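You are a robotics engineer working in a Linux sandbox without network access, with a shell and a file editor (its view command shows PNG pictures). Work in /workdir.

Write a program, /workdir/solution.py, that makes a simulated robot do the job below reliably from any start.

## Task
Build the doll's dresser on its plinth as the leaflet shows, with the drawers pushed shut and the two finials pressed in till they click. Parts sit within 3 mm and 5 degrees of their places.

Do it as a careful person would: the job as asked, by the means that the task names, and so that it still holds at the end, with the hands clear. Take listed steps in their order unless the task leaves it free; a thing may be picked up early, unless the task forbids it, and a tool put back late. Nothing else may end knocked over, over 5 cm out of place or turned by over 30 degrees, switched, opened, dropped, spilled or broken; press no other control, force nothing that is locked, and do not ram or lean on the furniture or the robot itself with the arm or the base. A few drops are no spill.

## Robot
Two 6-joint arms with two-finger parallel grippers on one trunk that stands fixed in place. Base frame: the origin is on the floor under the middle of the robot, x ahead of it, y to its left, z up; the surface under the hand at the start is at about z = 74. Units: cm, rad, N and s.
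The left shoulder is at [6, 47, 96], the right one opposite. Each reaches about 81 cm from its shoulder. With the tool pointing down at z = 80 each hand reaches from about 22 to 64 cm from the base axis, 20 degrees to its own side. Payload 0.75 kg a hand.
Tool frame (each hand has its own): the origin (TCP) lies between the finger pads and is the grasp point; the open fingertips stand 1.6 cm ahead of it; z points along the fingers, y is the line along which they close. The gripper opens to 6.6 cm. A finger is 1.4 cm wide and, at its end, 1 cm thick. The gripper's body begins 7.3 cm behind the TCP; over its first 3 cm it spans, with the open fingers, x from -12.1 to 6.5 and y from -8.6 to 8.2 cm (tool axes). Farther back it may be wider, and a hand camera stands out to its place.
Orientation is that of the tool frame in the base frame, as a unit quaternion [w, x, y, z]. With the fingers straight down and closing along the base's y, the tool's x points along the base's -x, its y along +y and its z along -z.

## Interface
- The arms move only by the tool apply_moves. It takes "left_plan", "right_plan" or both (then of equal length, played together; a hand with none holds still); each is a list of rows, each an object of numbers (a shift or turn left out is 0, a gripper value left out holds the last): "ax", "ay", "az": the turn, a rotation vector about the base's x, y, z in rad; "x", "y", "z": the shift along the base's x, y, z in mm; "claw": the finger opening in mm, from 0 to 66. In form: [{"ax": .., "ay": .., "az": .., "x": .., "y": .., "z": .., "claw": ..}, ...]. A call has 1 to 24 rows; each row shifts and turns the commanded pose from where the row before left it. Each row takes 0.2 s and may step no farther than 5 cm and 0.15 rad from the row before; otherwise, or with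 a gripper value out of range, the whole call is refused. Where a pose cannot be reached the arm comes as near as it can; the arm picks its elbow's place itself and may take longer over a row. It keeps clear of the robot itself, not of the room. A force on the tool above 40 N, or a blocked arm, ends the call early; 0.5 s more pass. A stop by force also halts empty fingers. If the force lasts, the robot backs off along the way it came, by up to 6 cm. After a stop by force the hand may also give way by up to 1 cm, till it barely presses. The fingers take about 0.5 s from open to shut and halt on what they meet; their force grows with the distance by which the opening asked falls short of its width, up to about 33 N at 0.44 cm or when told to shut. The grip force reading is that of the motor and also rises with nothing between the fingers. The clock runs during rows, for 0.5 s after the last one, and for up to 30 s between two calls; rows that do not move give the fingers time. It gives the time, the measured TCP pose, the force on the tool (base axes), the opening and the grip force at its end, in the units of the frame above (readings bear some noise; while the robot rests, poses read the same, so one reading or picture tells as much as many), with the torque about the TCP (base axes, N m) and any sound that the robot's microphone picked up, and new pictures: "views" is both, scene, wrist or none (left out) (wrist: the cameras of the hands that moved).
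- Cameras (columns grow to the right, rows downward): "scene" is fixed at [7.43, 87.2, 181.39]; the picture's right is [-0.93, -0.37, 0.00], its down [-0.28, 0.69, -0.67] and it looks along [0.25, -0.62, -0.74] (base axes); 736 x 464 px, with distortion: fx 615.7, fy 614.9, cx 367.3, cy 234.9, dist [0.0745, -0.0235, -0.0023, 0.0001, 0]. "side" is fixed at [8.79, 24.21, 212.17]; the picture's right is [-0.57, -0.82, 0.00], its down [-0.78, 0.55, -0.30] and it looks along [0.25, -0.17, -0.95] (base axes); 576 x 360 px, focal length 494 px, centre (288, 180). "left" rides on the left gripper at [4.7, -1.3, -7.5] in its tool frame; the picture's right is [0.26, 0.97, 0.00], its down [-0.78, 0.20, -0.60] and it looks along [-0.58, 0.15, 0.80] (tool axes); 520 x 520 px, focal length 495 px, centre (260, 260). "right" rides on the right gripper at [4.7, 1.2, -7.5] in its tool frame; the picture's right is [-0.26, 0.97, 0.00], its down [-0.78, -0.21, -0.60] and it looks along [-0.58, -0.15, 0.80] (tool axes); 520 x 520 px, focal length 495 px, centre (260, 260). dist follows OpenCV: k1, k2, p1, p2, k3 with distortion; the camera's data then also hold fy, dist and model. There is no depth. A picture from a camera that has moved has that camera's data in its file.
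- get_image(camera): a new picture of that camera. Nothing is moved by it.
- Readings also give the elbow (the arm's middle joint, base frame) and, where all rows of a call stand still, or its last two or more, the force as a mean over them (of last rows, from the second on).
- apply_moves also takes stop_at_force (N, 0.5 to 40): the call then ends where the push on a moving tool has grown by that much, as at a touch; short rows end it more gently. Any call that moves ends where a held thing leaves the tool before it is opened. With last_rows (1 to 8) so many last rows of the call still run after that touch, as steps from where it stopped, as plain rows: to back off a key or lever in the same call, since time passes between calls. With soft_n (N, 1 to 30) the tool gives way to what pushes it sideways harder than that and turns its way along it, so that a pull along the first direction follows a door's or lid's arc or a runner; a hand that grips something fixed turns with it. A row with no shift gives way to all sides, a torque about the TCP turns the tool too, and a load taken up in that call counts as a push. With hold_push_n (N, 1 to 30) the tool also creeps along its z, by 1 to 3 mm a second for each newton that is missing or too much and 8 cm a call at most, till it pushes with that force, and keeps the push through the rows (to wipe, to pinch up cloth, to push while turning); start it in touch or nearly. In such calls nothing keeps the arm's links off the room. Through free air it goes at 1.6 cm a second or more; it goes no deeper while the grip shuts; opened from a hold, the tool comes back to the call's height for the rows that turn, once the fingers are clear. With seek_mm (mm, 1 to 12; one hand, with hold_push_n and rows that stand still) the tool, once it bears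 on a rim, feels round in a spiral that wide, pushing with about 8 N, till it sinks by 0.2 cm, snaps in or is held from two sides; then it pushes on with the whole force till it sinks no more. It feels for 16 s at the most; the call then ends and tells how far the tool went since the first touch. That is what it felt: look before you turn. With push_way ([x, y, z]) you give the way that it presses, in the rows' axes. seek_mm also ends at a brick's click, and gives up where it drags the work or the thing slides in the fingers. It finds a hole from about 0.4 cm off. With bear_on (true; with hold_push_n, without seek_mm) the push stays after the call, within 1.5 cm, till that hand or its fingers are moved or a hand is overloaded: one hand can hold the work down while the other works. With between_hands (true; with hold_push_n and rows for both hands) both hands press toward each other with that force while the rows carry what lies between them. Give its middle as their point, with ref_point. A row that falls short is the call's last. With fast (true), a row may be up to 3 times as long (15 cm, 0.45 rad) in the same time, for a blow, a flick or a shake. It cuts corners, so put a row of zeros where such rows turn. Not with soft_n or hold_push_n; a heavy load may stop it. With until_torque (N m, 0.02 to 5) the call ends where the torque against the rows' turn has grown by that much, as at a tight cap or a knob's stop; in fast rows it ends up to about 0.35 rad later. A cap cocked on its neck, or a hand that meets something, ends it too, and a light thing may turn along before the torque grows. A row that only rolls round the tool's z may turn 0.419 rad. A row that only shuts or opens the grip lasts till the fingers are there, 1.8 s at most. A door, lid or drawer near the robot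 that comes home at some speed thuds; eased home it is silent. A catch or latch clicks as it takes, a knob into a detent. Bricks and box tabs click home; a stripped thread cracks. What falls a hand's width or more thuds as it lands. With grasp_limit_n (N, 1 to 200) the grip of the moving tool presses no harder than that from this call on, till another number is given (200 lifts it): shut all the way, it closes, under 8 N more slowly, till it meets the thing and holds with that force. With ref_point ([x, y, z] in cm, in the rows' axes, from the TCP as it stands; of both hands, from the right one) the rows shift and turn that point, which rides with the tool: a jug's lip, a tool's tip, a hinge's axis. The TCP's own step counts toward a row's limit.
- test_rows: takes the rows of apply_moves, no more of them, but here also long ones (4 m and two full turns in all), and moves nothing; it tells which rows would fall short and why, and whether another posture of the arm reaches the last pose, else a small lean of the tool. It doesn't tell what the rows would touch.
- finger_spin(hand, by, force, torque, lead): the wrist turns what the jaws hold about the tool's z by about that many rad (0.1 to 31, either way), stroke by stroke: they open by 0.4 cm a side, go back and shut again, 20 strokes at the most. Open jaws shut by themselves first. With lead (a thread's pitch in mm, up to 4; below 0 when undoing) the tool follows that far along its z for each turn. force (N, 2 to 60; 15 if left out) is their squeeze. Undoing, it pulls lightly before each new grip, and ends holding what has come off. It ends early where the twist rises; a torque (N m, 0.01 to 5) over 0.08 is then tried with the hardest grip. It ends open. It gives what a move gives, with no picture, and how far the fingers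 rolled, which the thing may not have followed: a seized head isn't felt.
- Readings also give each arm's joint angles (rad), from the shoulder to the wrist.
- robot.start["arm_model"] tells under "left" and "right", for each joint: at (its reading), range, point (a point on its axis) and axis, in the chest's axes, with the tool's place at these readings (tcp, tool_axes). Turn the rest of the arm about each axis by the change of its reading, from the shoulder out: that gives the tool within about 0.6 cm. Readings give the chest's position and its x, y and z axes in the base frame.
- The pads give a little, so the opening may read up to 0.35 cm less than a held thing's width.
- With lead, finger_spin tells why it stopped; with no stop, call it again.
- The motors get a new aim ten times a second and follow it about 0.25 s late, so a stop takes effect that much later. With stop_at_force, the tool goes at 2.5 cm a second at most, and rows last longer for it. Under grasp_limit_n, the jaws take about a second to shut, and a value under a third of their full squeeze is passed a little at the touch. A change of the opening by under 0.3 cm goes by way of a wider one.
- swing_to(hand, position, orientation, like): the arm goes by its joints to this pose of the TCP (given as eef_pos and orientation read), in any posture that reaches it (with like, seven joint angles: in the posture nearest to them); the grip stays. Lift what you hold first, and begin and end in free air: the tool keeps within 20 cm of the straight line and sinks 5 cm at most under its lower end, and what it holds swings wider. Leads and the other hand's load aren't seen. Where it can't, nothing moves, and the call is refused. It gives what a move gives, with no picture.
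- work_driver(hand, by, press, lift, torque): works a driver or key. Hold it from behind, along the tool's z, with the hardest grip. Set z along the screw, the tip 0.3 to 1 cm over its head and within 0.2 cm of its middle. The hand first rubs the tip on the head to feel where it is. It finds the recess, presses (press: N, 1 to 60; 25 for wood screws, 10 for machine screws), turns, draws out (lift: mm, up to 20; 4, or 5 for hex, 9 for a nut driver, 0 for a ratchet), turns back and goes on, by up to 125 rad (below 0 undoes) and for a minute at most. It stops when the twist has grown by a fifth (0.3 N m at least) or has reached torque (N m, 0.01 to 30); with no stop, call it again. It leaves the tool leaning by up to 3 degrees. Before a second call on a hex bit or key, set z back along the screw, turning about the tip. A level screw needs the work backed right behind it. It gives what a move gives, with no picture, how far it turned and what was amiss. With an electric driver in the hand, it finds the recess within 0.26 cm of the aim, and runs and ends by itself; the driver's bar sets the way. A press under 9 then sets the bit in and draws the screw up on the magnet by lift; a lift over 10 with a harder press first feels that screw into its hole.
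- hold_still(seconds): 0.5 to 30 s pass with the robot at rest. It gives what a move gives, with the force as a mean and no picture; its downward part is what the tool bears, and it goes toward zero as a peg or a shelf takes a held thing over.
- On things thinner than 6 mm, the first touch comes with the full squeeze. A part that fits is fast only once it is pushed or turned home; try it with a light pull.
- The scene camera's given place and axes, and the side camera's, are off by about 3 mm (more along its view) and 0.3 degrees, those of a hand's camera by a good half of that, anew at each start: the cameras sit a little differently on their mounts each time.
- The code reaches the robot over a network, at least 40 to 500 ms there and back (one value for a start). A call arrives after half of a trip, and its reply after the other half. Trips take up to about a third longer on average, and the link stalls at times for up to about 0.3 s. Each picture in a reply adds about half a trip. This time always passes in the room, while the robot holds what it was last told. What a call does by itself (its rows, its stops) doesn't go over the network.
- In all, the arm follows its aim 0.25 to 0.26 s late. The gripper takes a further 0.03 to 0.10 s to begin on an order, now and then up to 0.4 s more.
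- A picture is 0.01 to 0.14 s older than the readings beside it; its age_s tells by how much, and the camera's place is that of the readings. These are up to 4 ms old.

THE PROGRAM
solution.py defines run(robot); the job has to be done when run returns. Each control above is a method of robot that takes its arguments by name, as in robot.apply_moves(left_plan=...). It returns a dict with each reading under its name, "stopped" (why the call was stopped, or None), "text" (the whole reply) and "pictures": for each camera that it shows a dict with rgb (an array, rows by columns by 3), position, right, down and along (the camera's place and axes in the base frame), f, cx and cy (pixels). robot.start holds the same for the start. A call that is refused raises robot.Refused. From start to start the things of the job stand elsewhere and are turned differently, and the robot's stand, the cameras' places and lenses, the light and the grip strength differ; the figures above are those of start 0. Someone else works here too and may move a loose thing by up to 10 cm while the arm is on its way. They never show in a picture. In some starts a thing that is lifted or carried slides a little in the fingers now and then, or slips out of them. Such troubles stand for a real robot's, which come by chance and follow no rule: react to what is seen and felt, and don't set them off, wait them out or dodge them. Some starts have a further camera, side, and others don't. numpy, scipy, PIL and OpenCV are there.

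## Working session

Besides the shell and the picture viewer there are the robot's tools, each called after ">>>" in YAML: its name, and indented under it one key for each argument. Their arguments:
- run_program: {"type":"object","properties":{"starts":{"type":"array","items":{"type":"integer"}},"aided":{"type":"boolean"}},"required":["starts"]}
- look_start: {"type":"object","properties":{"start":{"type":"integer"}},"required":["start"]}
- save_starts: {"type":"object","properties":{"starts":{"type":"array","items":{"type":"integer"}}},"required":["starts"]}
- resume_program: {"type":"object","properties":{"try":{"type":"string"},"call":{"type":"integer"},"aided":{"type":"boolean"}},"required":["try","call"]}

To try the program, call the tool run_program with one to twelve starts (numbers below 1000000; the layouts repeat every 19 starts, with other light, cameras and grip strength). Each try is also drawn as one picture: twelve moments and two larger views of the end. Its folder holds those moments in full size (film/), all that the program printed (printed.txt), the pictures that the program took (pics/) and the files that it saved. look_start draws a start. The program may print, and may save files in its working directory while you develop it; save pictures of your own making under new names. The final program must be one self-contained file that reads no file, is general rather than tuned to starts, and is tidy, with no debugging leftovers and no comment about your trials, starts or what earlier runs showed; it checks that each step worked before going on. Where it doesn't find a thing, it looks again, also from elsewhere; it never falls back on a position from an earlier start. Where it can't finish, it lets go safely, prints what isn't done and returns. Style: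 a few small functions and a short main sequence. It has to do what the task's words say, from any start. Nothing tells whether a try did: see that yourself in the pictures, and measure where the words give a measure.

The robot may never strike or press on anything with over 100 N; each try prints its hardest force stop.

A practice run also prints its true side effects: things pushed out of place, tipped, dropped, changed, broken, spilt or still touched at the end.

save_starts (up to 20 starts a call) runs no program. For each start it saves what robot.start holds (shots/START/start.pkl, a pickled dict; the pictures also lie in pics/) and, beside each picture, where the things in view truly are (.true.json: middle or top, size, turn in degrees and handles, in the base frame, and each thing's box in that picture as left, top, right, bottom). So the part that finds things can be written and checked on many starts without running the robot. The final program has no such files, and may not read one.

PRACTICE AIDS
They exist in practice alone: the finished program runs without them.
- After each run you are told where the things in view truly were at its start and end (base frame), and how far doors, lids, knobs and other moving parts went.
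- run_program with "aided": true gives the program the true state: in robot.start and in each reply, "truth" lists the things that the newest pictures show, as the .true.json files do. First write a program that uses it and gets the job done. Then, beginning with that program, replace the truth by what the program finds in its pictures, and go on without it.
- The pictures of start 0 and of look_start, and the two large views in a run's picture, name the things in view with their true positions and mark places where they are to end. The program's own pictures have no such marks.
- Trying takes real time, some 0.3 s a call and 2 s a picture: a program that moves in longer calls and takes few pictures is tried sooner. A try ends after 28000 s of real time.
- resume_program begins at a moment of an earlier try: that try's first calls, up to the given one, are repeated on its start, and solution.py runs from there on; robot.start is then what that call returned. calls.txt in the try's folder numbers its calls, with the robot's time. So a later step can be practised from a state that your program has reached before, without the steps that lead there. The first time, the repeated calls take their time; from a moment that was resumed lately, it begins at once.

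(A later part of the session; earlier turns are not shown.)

```bash
cd /workdir && ls && wc -l src/*.py && cat src/i_skills.py
```

```text
an1.py
an2.py
an3.py
ba.py
bench.py
brief.sh
build.py
crop.py
dev
dims.py
ed.py
f.sh
fake.py
fing.py
kin.py
lg.sh
lib.py
mksurvey.py
model0.py
pics
resume.py
runs
shots
show.py
solution.py
src
start0
survey1.py
tmp
tools.py
vis0.py
    65 src/a_math.py
   205 src/b_shapes.py
   105 src/c_things.py
   212 src/d_arm.py
   250 src/e_vision.py
   230 src/f_cell.py
   188 src/g_room.py
   234 src/h_plan.py
   387 src/i_skills.py
   183 src/j_main.py
  2059 total

# ---------------------------------------------------------------- looking for parts

LOOKOUTS = [(-7, 22), (-7, -24), (-9, 3), (-7, -8), (4, 20), (4, -20), (-18, 26), (-18, -26), (-18, 0), (6, 0),
            (-4, 38), (-4, -38)]
FROM_ABOVE, FROM_ASIDE = np.array([-.5, -.3, 1]), np.array([-1, -.4, .5])


def check(cell, *arms):
    """Looks; a part that has gone from its place on the mat is sought in the same pictures."""
    cell.look(*arms)
    cell.seek([part for part in cell.parts if part.missed and part.lying])


def look_down_on(cell, x, y):
    """Looks at a place of the mat with the nearer of the free hands."""
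    arm = min(cell.arms, key=lambda arm: abs(arm.base[1, 3] - y) + 100 * bool(cell.load(arm)))
    posture = viewpoint(cell, arm, np.array([x, y, 0.]), FROM_ABOVE * (1, arm.sign, 1), (34, 40))
    go_to_work(cell, arm, [arm.tool(posture)], OPEN)
    check(cell, arm)
    if not arm.calibrated:
        cell.calibrate(*cell.views)
    cell.search(*cell.views)


def view_closely(cell, point):
    """Looks at a point with each free hand, from its own side."""
    free = [arm for arm in cell.arms if not cell.load(arm)]
    for arm in free:
        other, side = arm.other, np.array([-1, -arm.sign, 1.1])
        beside = arm_balls(other, other.angles, OPEN, cell.load(other))
        travel(cell, arm, viewpoint(cell, arm, point, side, (25, 30, 35), beside, keenness=5), OPEN)
    check(cell, *free)


def best_rival(cell, part, guesses):
    """The part as it best fits the last pictures, when tried in these poses."""
    return cell.fitting(cell.views, [Thing(part.name, T, 4 * part.doubt, part.holder) for T in guesses], but=part)[0]


def refind(cell, part, guesses, clearly=True):
    """Tries other poses for a part whose edges fit the last pictures poorly; tells whether it is seen then."""
    if not part.clearly_seen:
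        best = best_rival(cell, part, [part.pose, *guesses])
        if (best.clearly_seen if clearly else best.seen) and best.fits_better_than(part):
            part.adopt(best)
    return part.seen


def examine(cell, part):
    """Finds which way up a part lies that has gone astray, and how high on other things."""
    view_closely(cell, part.pose[:3, 3])
    if part in cell.parts:
        middle = shift(*(part.shape.low + part.shape.high) / 2)
        flipped = best_rival(cell, part, [part.pose @ middle @ turn(axis, 180) @ inv(middle) for axis in (X, Y, Z)])
        if flipped.merit > 1.08 * part.merit + 5:
            part.adopt(flipped)
        part.expect(part.pose, ON_MAT)
        cell.seek([] if part.clearly_seen else [part])


def survey(cell):
    """Looks over the mat, place by place, till all parts are known and both cameras are calibrated."""
    for x, y in LOOKOUTS:
        if cell.lost or not all(arm.calibrated for arm in cell.arms):
            look_down_on(cell, x, y)
        for part in [part for part in cell.parts if part.doubt is ASTRAY and all(arm.calibrated for arm in cell.arms)]:
            with contextlib.suppress(Mishap):
                examine(cell, part)


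def go_watched(cell, arm, poses, point, opening=None):
    """Takes an arm to the first of its working poses, and the other hand's camera to where it sees a point."""
    watcher, postures = arm.other, arm.solve(np.array(poses))
    if not np.isfinite(postures).all():
        raise Mishap(f"that is out of the {arm.name} arm's reach")

    def watch():
        side, beside = FROM_ASIDE * (1, watcher.sign, 1), arm_balls(arm, [*postures[::-1], arm.angles], OPEN, cell.load(arm))
        travel(cell, watcher, viewpoint(cell, watcher, point, side, (20, 24, 29, 35), beside), OPEN)

    try:
        watch()
        travel(cell, arm, postures[0], opening)
    except Mishap:
        travel(cell, watcher, RESTING)
        travel(cell, arm, postures[0], opening)
        with contextlib.suppress(Mishap):
            watch()


def slips(part):
    """The poses in the hand to which a part is likely to have slid or swung."""
    slides = [shift(x, 0, z) for x, z in ((.6, 0), (-.6, 0), (0, .6), (0, 1.2), (.6, .8), (-.6, .8))]
    swings = [turn(Y, angle) for angle in both(5, 10, 16, 23, 31, 40, 50, 62, 75, 90)]
    askew = part.home[:3, :3] @ skew(part.name, inv(part.home))
    squarings = [moved(np.eye(4), np.r_[0, 0, 0, -share * askew]) for share in (.5, 1) if part.doubt is ASKEW]
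    return [shift(*PAD) @ slip @ shift(*-PAD) @ part.home for slip in squarings + slides + swings]


def check_hold(cell, part, *arms, most=1.5):
    """Finds how a part sits in the fingers, by these arms' cameras or both; it may have slid by so much at most."""
    if part.holder.opening < EMPTY:
        raise Mishap(f"the {part.name} has slipped out of the fingers")
    check(cell, *arms or cell.arms)
    if not refind(cell, part, slips(part)) and part.edges_in_view > 1.5 * part.enough_edges:
        raise Mishap(f"the {part.name} is not to be seen in the {part.holder.name} hand")
    slip, part.home = norm(part.from_home() * (1, 1, 1, 4, 4, 4)), part.pose
    if slip > most:
        raise Mishap(f"the {part.name} has shifted in the fingers")


def study_hold(cell, part, lean):
    """Finds a part that may have slid far in the fingers, by the other hand's look at the plane in which it slides."""
    arm, watcher = part.holder, part.holder.other
    natural = unit(FROM_ASIDE * (1, 2 * watcher.sign, 1))
    side = arm.where[:3, 1] * np.sign(arm.where[:3, 1] @ natural) + lean * natural
    beside = arm_balls(arm, arm.angles, OPEN)
    travel(cell, watcher, viewpoint(cell, watcher, part.where[:3, 3], side, (26, 31, 37), beside, keenness=5), OPEN)
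    check(cell, *cell.arms)
    best, axes = best_rival(cell, part, [part.pose, *slips(part)]), np.eye(3)[abs(part.pose[1, :3]) < .7]
    for axis in [*axes, *axes]:
        slid = best_rival(cell, part, [best.pose @ shift(*far * axis) for far in both(.7, 1.4, 2.1, 2.8, 3.6)])
        best = slid if slid.merit > best.merit + part.enough_edges / 2 else best
    if best.merit > part.merit + part.enough_edges / 2:
        part.adopt(best)
    if not part.seen:
        raise Mishap(f"the {part.name} is not to be seen in the {arm.name} hand")
    part.home = part.pose


# ---------------------------------------------------------------- handling

GENTLY, FIRMLY = 8, 200


def take(cell, part, leg, then=()):
    """Closes a hand on a part, where it lies or where the other hand holds it."""
    arm, planned, name = leg.arm, part.where, part.name

    def tool(before):
        return part.where @ leg.tool @ shift(z=-before)

    go_to_work(cell, arm, [tool(BACK_OFF), tool(0), *then], OPEN)
    for _ in range(3):
        if part.holder:
            check_hold(cell, part)
        else:
            check(cell, arm)
            cell.seek([part] if part in cell.parts and not part.seen else [])
        if part not in cell.parts or part.name != name or norm(step_to(planned, part.where) * (1, 1, 1, 6, 6, 6)) > 2:
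            raise Mishap(f"the {name} is not where it was")
        if norm(step_to(arm.where, tool(BACK_OFF))[:3]) < 1:
            break
        arm.go(tool(BACK_OFF))
    askew = norm(skew(name, leg.tool))
    may_jam = askew > .06 and leg.width < 1
    arm.run_up(tool(1.5), tool(0)[:3, 2], .17 - .3 * askew, clear_of(leg.width + may_jam))
    arm.slide(tool(0))
    if norm(step_to(arm.where, tool(0))[:3]) > .45:
        raise arm.snag(f"does not get its fingers round the {name}")
    arm.grip(0, grasp_limit_n=GENTLY if may_jam else FIRMLY)
    if not leg.width - .4 < arm.opening < leg.width + .7:
        raise Mishap(f"the fingers closed to {arm.opening} cm on the {name}")


def back_off(arm, width):
    arm.grip(clear_of(width))
    arm.slide(arm.where @ shift(z=-1.2))
    arm.go(arm.where @ shift(z=1.2 - BACK_OFF))


def hold(part, leg):
    part.expect(inv(leg.tool), ASKEW if norm(skew(part.name, leg.tool)) > .06 else GRIPPED, leg.arm)
    part.width, leg.arm.clicked = leg.width, False


def pick_up(cell, part, leg, berth):
    lift = shift(*-berth.way * berth.length)
    take(cell, part, leg, [lift @ part.where @ leg.tool])
    hold(part, leg)
    leg.arm.slide(lift @ leg.arm.where)
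    if part.doubt is ASKEW:
        leg.arm.grip(0, grasp_limit_n=FIRMLY)
        check_hold(cell, part, leg.arm, most=3)


def let_go(part):
    arm = part.holder
    part.expect(part.where, LET_GO)
    part.clicked = arm.clicked
    back_off(arm, part.width)


def meeting(cell, part, leg):
    """The holder's joint angles at which the other hand can best take the part over."""
    giver, count = part.holder, 6000
    tools = np.array([inv(part.pose), leg.tool])
    middle = np.mean([arm.base[:3, 3] for arm in cell.arms], 0)
    at = np.c_[dice.uniform(-17, -8, count), middle[1] + dice.uniform(-8, 8, count), dice.uniform(9, 20, count)]
    poses = pose(at, Rotation.random(count, random_state=dice).as_matrix()) @ shift(*-tools[:, :3, 3].mean(0))
    visits = [(arm, arm.solve(poses @ tool @ shift(z=-back))) for arm, tool in zip((giver, leg.arm), tools) for back in (0, BACK_OFF)]
    cost = sum(strain(q) + .05 * np.square(np.nan_to_num(q[:, 3])) for _, q in visits) + at[:, 2] / 10
    cost += sum(np.maximum((poses @ tool @ arm.camera.pose)[:, 2, 2] + .4, 0) for arm, tool in zip((giver, leg.arm), tools))
    best = np.argsort(cost)[:min(200, np.isfinite(cost).sum())]
    if len(best):
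        gaps = [room_for_arm(arm, q[best], OPEN, cell.obstacles()) for arm, q in visits]
        gaps.append(room(place(poses[best], part.shape.points), 0, cell.obstacles()))
        gaps.append(.8 + ball_gaps(arm_balls(giver, visits[0][1][best], clear_of(part.width)),
                                   arm_balls(leg.arm, visits[2][1][best], clear_of(leg.width))).diagonal())
        cost = cost[best] + tightness(np.min(gaps, 0), 1.8, 3)
        if np.isfinite(cost).any():
            return visits[0][1][best[cost.argmin()]]
    raise Mishap(f"the hands cannot meet with the {part.name}")


def hand_over(cell, part, leg):
    giver, width = part.holder, part.width
    go_to_work(cell, giver, [giver.tool(meeting(cell, part, leg))])
    check_hold(cell, part, giver)
    take(cell, part, leg)
    hold(part, leg)
    back_off(giver, width)


def lay_down(cell, part, berth, look=True):
    arm = part.holder

    def tool(above):
        return shift(z=above) @ berth.pose @ inv(part.pose)

    go_to_work(cell, arm, [tool(berth.length), tool(0) @ shift(z=-BACK_OFF), tool(0)])
    if look:
        check_hold(cell, part, arm, most=1)
    with contextlib.suppress(*[Mishap] * (not look)):
        arm.go(tool(.5))
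        arm.slide(tool(-.15))
    let_go(part)
    part.expect(pose((*part.pose[:2, 3], berth.pose[2, 3]), berth.pose[:3, :3]), ON_MAT)


# ---------------------------------------------------------------- joining

FINGERTIPS = np.array([(x, y, 1.6) for x in both(.6) for y in both(.85)])
PEEP = 3.5


def mates(cell, step):
    return [part for part in cell.parts if part.name == step.mates and part.goal is not None]


def joints(cell, step):
    """For each mate of a step, the point where the part will first touch it, and how far that lies off its place."""
    for mate in mates(cell, step):
        point = np.clip(place(inv(mate.goal), step.goal[:3, 3] - 10 * step.way), mate.shape.low, mate.shape.high)
        yield place(mate.goal, point), place(mate.pose, point) - place(mate.goal, point)


def mates_offset(cell, step):
    return np.mean([off for _, off in joints(cell, step)], 0)


def still_to_go(cell, part, step):
    """How far the part is from home along its way, at the joint where it is farthest."""
    return max((point + off - place(part.where @ inv(step.goal), point)) @ step.way for point, off in joints(cell, step))


def short_of_goal(part, step):
    return step_to(part.where, step.goal)[:3] @ step.way


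def in_line(cell, part, step):
    """Whether a part lies in its joints, be it not yet home."""
    aside = np.cross(step_to(step.goal, part.where)[:3] - mates_offset(cell, step), step.way)
    askew = np.cross(part.where[:3, 2], Z) if part.name == "finial" else step_to(step.goal, part.where)[3:]
    return norm(aside) < .4 and norm(askew) < .13 and -.35 < still_to_go(cell, part, step) < step.gates[-1] - .2


def found_in_joints(cell, part, step):
    """Seeks a part in the last pictures along the line on which it goes in."""
    return refind(cell, part, [shift(*-step.way * back) @ step.goal for back in (0, .4, .8, 1.3, 1.8)])


def watch_joint(cell, part, step):
    """Looks at a held part and at its mates, which one that is slid in may have tipped back."""
    for mate in mates(cell, step):
        mate.pose = mate.home
    check_hold(cell, part, most=.7)
    for mate in mates(cell, step) if step.way[0] else ():
        heel = mate.goal @ shift(mate.shape.high[0], 0, mate.shape.low[2] + .9)
        refind(cell, mate, [heel @ turn(Y, angle) @ inv(heel) @ mate.goal for angle in (3, 6, 9, 12, 15)], clearly=False)
    if all(mate.missed for mate in mates(cell, step)):
        raise Mishap(f"the {step.mates} is not in its place")
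    return still_to_go(cell, part, step)


def tool_for(part, step, before, aside=0):
    """The tool's pose at which a held part is so far before its goal."""
    return shift(*aside - step.way * before) @ step.goal @ inv(part.pose)


def pass_gate(cell, part, step, gate):
    """Pushes a held part through a gate; where it sticks, it is drawn back and aimed a little otherwise.
    Past the first gate the mates lean sideways as the part leads them, so it follows them that way no longer."""
    arm, first = part.holder, gate == step.gates[0]
    length = .65 if first else min(.65, step.gates[0] - gate - .8)
    for attempt in range(7):
        offset = mates_offset(cell, step) * (1 if first else np.maximum(step.way, Z))
        aside = offset + step.high * Z + np.cross(dice.normal(0, .025 * min(attempt, 3), 3), step.way)
        arm.run_up(tool_for(part, step, gate + .35, aside), step.way, .07, length=length)
        for depth in (.5, .8):
            (arm.weave if "shelf" in part.name and not first else arm.slide)(tool_for(part, step, gate - depth, aside))
            if arm.clicked:
                return
            left = watch_joint(cell, part, step)
            tipped = step.way[0] and attempt < 3 and any(mate.missed for mate in mates(cell, step))
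            if left < gate - .3 and not tipped:
                return
            if tipped or left > gate - .05 or (mates_offset(cell, step) - offset) @ step.way > .3:
                break
        arm.slide(shift(*-step.way * (gate + .6 - short_of_goal(part, step))) @ arm.where)
        watch_joint(cell, part, step)
    raise Mishap(f"the {part.name} does not go in")


def fit_in(cell, part, step):
    """Leads a held part through its gates, while the other hand's camera watches too, and lets go."""
    arm, last = part.holder, tool_for(part, step, step.short)
    mouth = step.goal[:3, 3] + step.way * ((part.shape.starts @ step.way).max() - step.gates[0])
    stops = [step.gates[0] + above for above in (5, 3.2) if step.way[2] and part.shape.high[1] > 5]
    stops = [stop for stop in stops if np.isfinite(strain(arm.solve(tool_for(part, step, stop))))][:1] + [step.gates[0] + 1.2]
    go_watched(cell, arm, [*[tool_for(part, step, stop) for stop in stops], last @ shift(z=-BACK_OFF), last], mouth)
    watch_joint(cell, part, step)
    for stop in stops[1:]:
        arm.go(tool_for(part, step, stop))
        watch_joint(cell, part, step)
    for gate in step.gates:
        if still_to_go(cell, part, step) > gate - .3:
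            pass_gate(cell, part, step, gate)
    rest = still_to_go(cell, part, step) - step.short
    end = tool_for(part, step, short_of_goal(part, step) - rest - .12, step.high / 2 * Z)
    if rest > .1 and not arm.clicked:
        (arm.weave if "shelf" in part.name else arm.slide)(end)
    for force in (2, 4, 6) if part.name == "finial" else ():
        if not arm.clicked:
            arm.slide(end, force * step.way)
    let_go(part)


@functools.cache
def pokes():
    """Poses of a shut hand that points more or less along z and has the foremost bit of its tips at the origin."""
    turns = np.array([turn(Z, bearing) @ turn(Y, tilt) @ turn(Z, roll - bearing) for tilt in range(0, 60, 12)
                      for bearing in range(0, 360, 30 if tilt else 360) for roll in range(0, 360, 30)])
    corners = place(turns, FINGERTIPS)
    weights = np.exp(corners[..., 2:] / .3)
    foremost = np.c_[((weights * corners).sum(1) / weights.sum(1))[:, :2], corners[..., 2].max(1)]
    return pose(-foremost) @ turns


def press(cell, part, step, force):
    """Pushes a part home with shut fingers, after a look between them."""
    facing = turn(Y, 90 if step.way[0] else 180) @ pokes()

    def tool(part_at, before):
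        return shift(*place(part_at, step.spot) - before * step.way) @ facing

    options = []
    for arm in cell.arms:
        start, end = arm.solve(tool(part.where, 2.5)), arm.solve(tool(step.goal, .5))
        cost = strain(start) + 3 * strain(end) + .4 * abs(np.nan_to_num(start) - arm.angles).sum(1)
        cost += 5 - 5 * facing[:, :3, 2] @ step.way + 2 * step.way[0] * abs(facing[:, 2, 2])
        fine = np.isfinite(cost)
        cost[fine] += tightness(room_for_arm(arm, start[fine], PEEP, cell.obstacles()), .5, 1.5)
        cost[fine] += tightness(room_for_arm(arm, end[fine], 0, cell.obstacles(but=part) + [Thing(part.name, step.goal)]), .2, .5)
        options.append((cost.min(), arm, cost.argmin()))
    cost, arm, choice = min(options, key=lambda option: option[0])
    if not np.isfinite(cost):
        raise Mishap(f"no fingertip gets at the {part.name}")
    facing, arm.clicked = facing[choice], False
    go_watched(cell, arm, [tool(part.where, 2.5), tool(step.goal, 0)], place(part.where, step.spot), PEEP)
    check(cell, *cell.arms)
    arm.run_up(tool(part.where, .6), step.way, .12, 0)
    arm.slide(tool(shift(*mates_offset(cell, step) * (1 - abs(step.way))) @ step.goal, -.15), force * step.way)
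    arm.slide(shift(*-step.way) @ arm.where)
    arm.go(tool(step.goal, 2.5 + short_of_goal(part, step)), PEEP)
    part.pose, part.clicked = step.goal, part.clicked or arm.clicked
```

```bash
cd /workdir && cat src/j_main.py && cat src/f_cell.py
```

```text
# ---------------------------------------------------------------- the job

ATTEMPTS, ROUNDS = 8, 60


def loose(cell, name):
    return [part for part in cell.parts if part.name == name and part.goal is None]


def choose(cell, step):
    """The best plan for one of the loose parts of the step's kind, or else for a thing in its way."""
    parts = cell.held or loose(cell, step.name)
    if not parts:
        raise Mishap(f"no {step.name} is to be seen")
    for askew in (False, True):
        options = [plan(cell, part, step, askew) if part.name == step.name else plan_aside(cell, part) for part in parts]
        best = min(options, key=lambda option: option.cost)
        if not np.isfinite(best.cost) and not askew and (hindrance := in_the_way(cell, parts, step)):
            best = plan_aside(cell, parts[0] if cell.held else hindrance)
        if np.isfinite(best.cost):
            return best
    raise Mishap(f"the {step.name} cannot be brought to its place as it lies")


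def clear_lane(cell, step):
    """Lays aside what lies on the mat where the fingers need room to lead a part in."""
    lane = place(step.goal, step.spot) - np.outer(range(6), step.way)
    for part in [part for part in cell.parts if part.lying and room(lane[None], 3.6, [part]) < 0]:
        aside = plan_aside(cell, part)
        if np.isfinite(aside.cost):
            pick_up(cell, part, aside.leg, way_up(part))
            lay_down(cell, part, aside.then)


def bring(cell, step):
    """Takes a loose part of the step's kind to its place, regripping it on the way as needed."""
    if not cell.held:
        survey(cell)
        clear_lane(cell, step)
    for _ in range(12):
        if not cell.held:
            survey(cell)
        _, part, leg, then = choose(cell, step)
        if not part.holder:
            pick_up(cell, part, leg, way_out(part, step))
            continue
        hold(part, leg)
        if then is None:
            fit_in(cell, part, step)
            return part
        (hand_over if isinstance(then, Leg) else lay_down)(cell, part, then)
    raise Mishap(f"the {step.name} gets no nearer")


def seat(cell, part, step):
    """Looks whether a part that was let go in its joints is home, and pushes it there if it isn't."""
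    for attempt in range(6):
        part.home = shift(*-step.way * short_of_goal(part, step)) @ step.goal
        part.doubt = WOBBLY + spread(*.25 * step.way, 0, 0, 0)
        part.pose = part.home if part.name == "finial" else part.pose
        check(cell, *cell.arms)
        if not part.clearly_seen or attempt == 2:
            view_closely(cell, step.goal[:3, 3])
            if not found_in_joints(cell, part, step):
                part.expect(part.pose, ASKEW)
                cell.seek([] if refind(cell, part, []) else [part])
        if part not in cell.parts or not in_line(cell, part, step):
            raise Mishap(f"the {part.name} is not in its joints")
        home = max(still_to_go(cell, part, step), short_of_goal(part, step)) < .15
        if part.clicked or home and (part.name != "finial" or attempt > 3):
            part.home = part.goal = step.goal
            part.doubt = WOBBLY
            return
        part.home = part.pose
        press(cell, part, step, step.force + attempt * max(step.force / 2, .4))
    raise Mishap(f"the {part.name} does not go home")


def inspect(cell):
    """Looks the dresser over; a part that has come out of its place counts as loose again."""
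    view_closely(cell, Z * max(part.goal[2, 3] for part in cell.parts if part.goal is not None) / 2)
    built = [(step, cell.built(step)) for step in STEPS if cell.built(step)]
    for step, part in built:
        if found_in_joints(cell, part, step) and short_of_goal(part, step) > .2:
            part.expect(part.pose, LET_GO)
            part.goal, part.clicked = None, False
    cell.seek([part for _, part in built if part.missed])


def put_aside(cell, part):
    aside = plan_aside(cell, part)
    if not np.isfinite(aside.cost):
        raise Mishap(f"there is no room to lay the {part.name} down")
    lay_down(cell, part, aside.then, look=False)


def make_sure_of(cell, part, step):
    """Leaves a held part in its joints, or draws it clear and looks at it; if that fails, it is laid down."""
    arm = part.holder
    if part.name == step.name and (arm.clicked or in_line(cell, part, step)):
        let_go(part)
        return
    if norm(part.where[:3, 3] - step.goal[:3, 3]) < step.gates[0] + 5:
        for length in (step.gates[0] + 1.2 - short_of_goal(part, step), -3 * step.way[2]):
            with contextlib.suppress(Mishap):
                arm.slide(shift(*-step.way * max(length, 0)) @ arm.where)
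    for lean in (.5, 3):
        with contextlib.suppress(Mishap):
            study_hold(cell, part, lean)
            return
    put_aside(cell, part)


def recover(cell, step):
    """Gets the hands clear of what they touch after a mishap, and makes sure of what they hold."""
    cell.parts = [part for part in cell.parts if not (part.holder and part.holder.opening < EMPTY)]
    for arm in [arm for arm in cell.arms if not cell.load(arm)]:
        with contextlib.suppress(Mishap):
            if room_for_arm(arm, arm.angles[None], arm.opening, cell.obstacles() + cell.held) < .8:
                back_off(arm, arm.opening)
            if cell.setbacks > 1:
                travel(cell, arm, RESTING)
    for part in cell.held:
        make_sure_of(cell, part, step)


def advance(cell):
    """Does the first step of the leaflet that is still open."""
    if cell.setbacks:
        recover(cell, cell.open_steps[0])
    if any(part.missed and part.goal is not None for part in cell.parts):
        inspect(cell)
    step = cell.open_steps[0]
    started = [part for part in loose(cell, step.name) if not part.holder and in_line(cell, part, step)]
    seat(cell, started[0] if started else bring(cell, step), step)


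def set_up(robot):
    """Finds the kit by the first camera that shows it, or gives None."""
    cameras = [name for name in ("scene", "side", "left", "right") if name in robot.start["pictures"]]
    for name in 2 * cameras:
        kit = find_kit(robot.get_image(camera=name)["pictures"][name])
        if kit is not None:
            return Cell(robot, kit)


def stand_clear(cell):
    """Lays down what is still held, and takes both hands away."""
    for _ in range(3):
        with contextlib.suppress(Mishap, cell.robot.Refused):
            if cell.open_steps:
                recover(cell, cell.open_steps[0])
            for part in cell.held:
                put_aside(cell, part)
            for arm in cell.arms:
                travel(cell, arm, RESTING)
            return


def build(cell):
    for _ in range(ROUNDS):
        try:
            if cell.open_steps:
                advance(cell)
            if not cell.open_steps:
                inspect(cell)
            cell.setbacks = 0
        except (Mishap, cell.robot.Refused) as trouble:
            print(f"Trying again: {trouble}.")
            cell.setbacks += 1
        if cell.setbacks == ATTEMPTS or not (cell.setbacks or cell.open_steps):
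            return


def run(robot):
    cell = set_up(robot)
    if cell is None:
        print("Nothing is done: the kit is not to be seen.")
        return
    build(cell)
    stand_clear(cell)
    left = ", ".join(step.name for step in cell.open_steps)
    print(f"Not done: {left}." if left else "The dresser is built.")

# ---------------------------------------------------------------- finding things

HEEL = np.array([1.9, 0, 1.4])
RESTS = [turn(X, a) for a in (0, 180, 90, -90)] + [turn(Y, a) for a in (90, -90)]


def resting_poses(shape, yaw_step):
    """The ways in which a part can lie on the mat, at the origin."""
    for rest in RESTS:
        corners = place(rest, shape.starts)
        height = -corners[:, 2].min()
        foot = np.ptp(corners[corners[:, 2] < .05 - height], axis=0)
        if foot[:2].max() > height and (foot[:2].min() > height or np.ptp(corners[:, 2]) < 1.5):
            yield from (shift(z=height) @ turn(Z, yaw) @ rest for yaw in range(0, 360, yaw_step))


def on_mat(point, margin=0):
    return (abs(point[..., :2] - (-6, 0)) < np.add((15, 34), margin)).all()


class Misfit:
    """Where a view shows other colours than the known things should give, and what would explain that."""

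    def __init__(self, view, things):
        self.view = view.halved()
        self.drawing = draw(self.view, things)
        self.actual, expected = tint(self.view.rgb), tint(self.drawing.colours)[self.drawing.face]
        self.usable = (self.drawing.face > 0) & ~self.drawing.hidden
        for name in ("mat", "table"):
            ground = self.usable & np.isin(self.drawing.owners[self.drawing.face], [i for i, t in enumerate(things) if t.name == name])
            if ground.sum() > 2000:
                expected[ground] += np.median((self.actual - expected)[ground], axis=0).clip(-.25, .25)
        self.error = np.where(self.usable, np.minimum(np.square(self.actual - expected).sum(2), .25), 0)

    def spots(self):
        """The middles of the patches on or near the mat that are not explained, the largest first."""
        patches = cv2.morphologyEx(np.uint8(self.error > .06), cv2.MORPH_OPEN, np.ones((4, 4)))
        _, _, stats, middles = cv2.connectedComponentsWithStats(patches)
        return [middles[i] for i in np.argsort(-stats[1:, 4]) + 1
                if stats[i, 4] > 40 and on_mat(self.view.on_plane(middles[i], 0), (2, 12))]

    def best_near(self, name, T, reach):
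        """How much a part explains at best when slid from T by up to reach pixels, and its pose then."""
        drawing = draw(self.view, [Thing(name, T)])
        shown = np.uint8((drawing.face > 0) & ((drawing.near > .9 * self.drawing.near) | self.drawing.hidden))
        x, y, width, height = cv2.boundingRect(shown)
        if not width:
            return 0, T
        tints, gain = np.round(tint(drawing.colours)[drawing.face[y:y + height, x:x + width]] * 3), 0
        shown, window = shown[y:y + height, x:x + width] > 0, np.s_[y:y + height + 2 * reach, x:x + width + 2 * reach]
        for kind in np.unique(tints[shown], axis=0):
            mask = shown & (tints == kind).all(2)
            colour = tint(drawing.colours)[drawing.face[y:y + height, x:x + width][mask]].mean(0)
            after = np.minimum(np.square(self.actual - colour).sum(2) * .5, .25) * self.usable
            gain = gain + cv2.matchTemplate(np.pad(np.float32(self.error - after), reach)[window], np.float32(mask), cv2.TM_CCORR)
        pixel = self.view.project(T[:3, 3]) + np.array(np.unravel_index(gain.argmax(), gain.shape))[::-1] - reach
        return gain.max(), pose(self.view.on_plane(pixel, T[2, 3]), T[:3, :3])


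def find_kit(picture):
    """The kit's frame in the robot's, from the green mat and what is fixed on it, or None."""
    given, height = camera_pose(picture), 76.5
    view = View(picture, Thing("camera", given))
    grid = np.moveaxis(np.mgrid[0:110:.5, -80:80:.5, height:height + 1][..., 0], 0, -1)
    from_above = cv2.remap(view.rgb, np.float32(view.project(grid)), None, cv2.INTER_LINEAR)
    redness, yellowness = np.moveaxis(tint(from_above), -1, 0)
    green = np.float32((redness < -.12) & (yellowness > -.12) & (from_above[..., 1] > 35))
    outline, options = np.moveaxis(np.mgrid[-42:42:.5, -42:42:.5, 0:1][..., 0], 0, -1), []
    for yaw in range(-45, 46):
        beyond = (abs(place(shift(6) @ turn(Z, -yaw), outline.reshape(-1, 3))[:, :2]) - (15, 34)).max(1)
        fits = cv2.matchTemplate(green, np.float32((beyond < 0) - 1. * ((beyond > 0) & (beyond < 3))).reshape(168, 168), cv2.TM_CCORR)
        options.append((fits.max(), yaw, *np.unravel_index(fits.argmax(), fits.shape)))
    _, yaw, row, column = max(options)
    view.camera.expect(inv(shift(*grid[row + 84, column + 84]) @ turn(Z, yaw)) @ given, spread(2, 2, 2, .01, .01, .03))
    things = [Thing(name, np.eye(4)) for name in ("mat", "table")] + [Thing(name, shift(*at)) for name, *at in HOLDERS]
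    _, in_view, found = fit([view], things, [view.camera], ((8, 6), (4, 3), (3,)))
    kit = given @ inv(view.camera.pose)
    if found > .4 * in_view:
        return pose(kit[:3, 3], rotation(Z, np.arctan2(kit[1, 0], kit[0, 0])))


class Cell:
    """The arms and all that is known to be around them."""

    def __init__(self, robot, kit):
        self.robot, self.setbacks, self.views = robot, 0, []
        self.arms = left, right = [Arm(robot, name, kit) for name in ("left", "right")]
        left.other, right.other = right, left
        self.fixtures = [Thing(name, np.eye(4)) for name in ("mat", "table")]
        self.keep_off = [Thing("platform", inv(kit)), Thing("leaflet", shift(11, 0, -1.8) @ turn(Y, 30))]
        self.parts = [Thing(name, shift(*at), IN_HOLDER) for name, *at in HOLDERS]
        self.parts[0].goal, self.parts[0].doubt = self.parts[0].pose, IN_PLACE

    @property
    def lost(self):
        return sorted(KIT - collections.Counter(part.name for part in self.parts))

    @property
    def held(self):
        return [part for part in self.parts if part.holder]

    @property
    def open_steps(self):
        return [step for step in STEPS if not self.built(step)]

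    def built(self, step):
        return next((part for part in self.parts if np.array_equal(part.goal, step.goal)), None)

    def load(self, arm):
        return next((part for part in self.parts if part.holder is arm), None)

    def scenery(self, but=None):
        return self.fixtures + [part for part in self.parts if part is not but] + [p for arm in self.arms for p in arm.parts()]

    def obstacles(self, but=None):
        return self.fixtures + self.keep_off + [part for part in self.parts if part is not but and not part.holder]

    def photo(self, arm):
        return View(self.robot.get_image(camera=arm.name)["pictures"][arm.name], arm.camera)

    def look(self, *arms):
        """Corrects the arms and the parts by new pictures of these arms' cameras."""
        self.study([self.photo(arm) for arm in arms])

    def study(self, views):
        self.views, loaded_last = views, sorted(views, key=lambda view: bool(self.load(view.camera.holder)))
        for count, view in enumerate(loaded_last):
            self.align(view, loaded_last[:count] if self.load(view.camera.holder) else [])
        for arm, doubt in zip(self.arms, fit(views, self.scenery(), self.arms + self.parts, together=self.sway()).doubts):
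            arm.home, arm.doubt = arm.error, doubt + .02 * DRIFT
        for view in views:
            self.tell_colours(view)

    def sway(self):
        """The likely step of the arms and the parts when a held part, if it is in touch, tips the dresser back."""
        standing = [part for part in self.parts if part.goal is not None and part.name != "plinth"]
        touched = any(room(place(part.where, part.shape.points)[None], 0, standing) < .25 for part in self.held)
        steps = [np.r_[np.cross(Y, part.home[:3, 3] - HEEL), Y] * (part in standing) for part in self.parts]
        return .03 * touched * np.concatenate([np.zeros(18), *steps])

    def align(self, view, onlookers):
        """Lays the drawing on a picture by the arm that took it, and on those that show what this arm holds;
        from several beginnings if it fits poorly."""
        arm, things, options = view.camera.holder, self.scenery(), []
        steps = [rough_aim(view, things, arm), np.zeros(9), *dice.multivariate_normal(np.zeros(9), 1.5 * arm.doubt, 10)]
        for error in arm.error + np.array(steps):
            arm.nudge(error - arm.error)
            _, in_view, found = fit([view, *onlookers], things, [arm], ((14, 8), (4, 3)))
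            options.append((2.5 * found - in_view - 2 * arm.from_home() @ inv(arm.doubt) @ arm.from_home(), arm.error))
            if found > .65 * in_view:
                break
        arm.nudge(max(options, key=lambda option: option[0])[1] - arm.error)

    def tell_colours(self, view):
        """Names each loose drawer by the colour that its front has shown so far."""
        things, (redness, yellowness) = self.scenery(), np.moveaxis(tint(view.rgb), -1, 0)
        drawing, votes = draw(view, things), np.int8(redness > .55) - (yellowness < -.3)
        for index, part in enumerate(things):
            if part.name in DRAWERS and part.goal is None and part.seen:
                front = np.flatnonzero(drawing.owners == index)[:6]
                part.redness += votes[np.isin(drawing.face, front) & ~drawing.hidden].sum()
                part.name = DRAWERS[int(part.redness < 0)] if abs(part.redness) > 20 else part.name

    def calibrate(self, view):
        """Finds how a hand's camera sits on its mount, by the fingertips in its picture."""
        camera, fingers, options = view.camera, view.camera.holder.parts(), []
        fingers[0].doubt = fingers[1].doubt = IN_PLACE
        for x, y in itertools.product((0, -.25, .25), repeat=2):
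            camera.pose = camera.home @ shift(x, y)
            doubts, in_view, found = fit([view], fingers, [camera])
            options.append((3 * found - in_view, camera.pose, doubts[0]))
        _, camera.pose, camera.doubt = max(options, key=lambda option: option[0])

    def fitting(self, views, candidates, but=None):
        """Lays the edges of candidates for a part on the pictures', and sorts them, the best first."""
        for part in candidates:
            fit(views, self.scenery(but) + [part], [part], ((10, 6), (4, 3)))
        return sorted(candidates, key=lambda part: -part.merit)

    def resting_at(self, view, spot, height):
        """Where a point lies that is seen at a spot and is so high above the dresser, the mat or the table."""
        for part in sorted([part for part in self.parts if part.goal is not None], key=lambda part: -part.goal[2, 3]):
            at = view.on_plane(spot, part.goal[2, 3] + part.shape.high[2] + height)
            if part.shape.high[2] < 1 and (abs(at - part.goal[:3, 3]) < part.shape.high)[:2].all():
                return at
        at = view.on_plane(spot, height)
        return at if on_mat(at) else view.on_plane(spot, height - 1.8)

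    def identify(self, view, misfit, spot):
        """The lost part that explains a spot of the picture: in its holder, in the dresser, upright or astray."""
        berths = [(name, shift(*at)) for name, *at in HOLDERS] + [(step.name, step.goal) for step in STEPS]
        options, best = [(*misfit.best_near(name, T, 1), name) for name, T in berths if name in self.lost], None
        for doubt, count in ((ON_MAT, 5), (ASTRAY, 8)):
            for name in self.lost:
                for T in resting_poses(SHAPES[name], 20):
                    if (T[2, 2] > .9) == (doubt is ON_MAT) and not (T[2, 2] < -.9 and "shelf" in name):
                        T = pose(self.resting_at(misfit.view, spot, T[2, 3]), T[:3, :3])
                        options.append((*misfit.best_near(name, T, 20), name))
            options.sort(key=lambda option: -option[0])
            candidates = [Thing(name, T, doubt) for gain, T, name in options[:count] if gain > 5]
            found = [(misfit.best_near(part.name, part.pose, 1)[0], part) for part in self.fitting([view], candidates)
                     if part.clearly_seen and not any(part.overlaps(known) for known in self.parts)]
            gain, part = max(found, key=lambda pair: pair[0], default=(0, None))
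            if gain > 5 and (not best or part.fits_better_than(best)):
                best = part
            if best and best.edges_found > .8 * best.edges_in_view:
                break
        return best

    def search(self, view):
        """Looks in one picture for the lost parts."""
        tried = []
        while self.lost and len(tried) < 6:
            misfit = Misfit(view, self.scenery())
            spots = [spot for spot in misfit.spots() if all(norm(spot - old) > 12 for old in tried)]
            if not spots:
                return
            tried.append(spots[0])
            part = self.identify(view, misfit, spots[0])
            if part:
                part.home = part.pose
                self.parts.append(part)
                self.tell_colours(view)

    def seek(self, parts):
        """Takes parts for lost, and looks for them in the last pictures."""
        self.parts = [part for part in self.parts if part not in parts]
        for view in self.views if parts else ():
            self.search(view)
```

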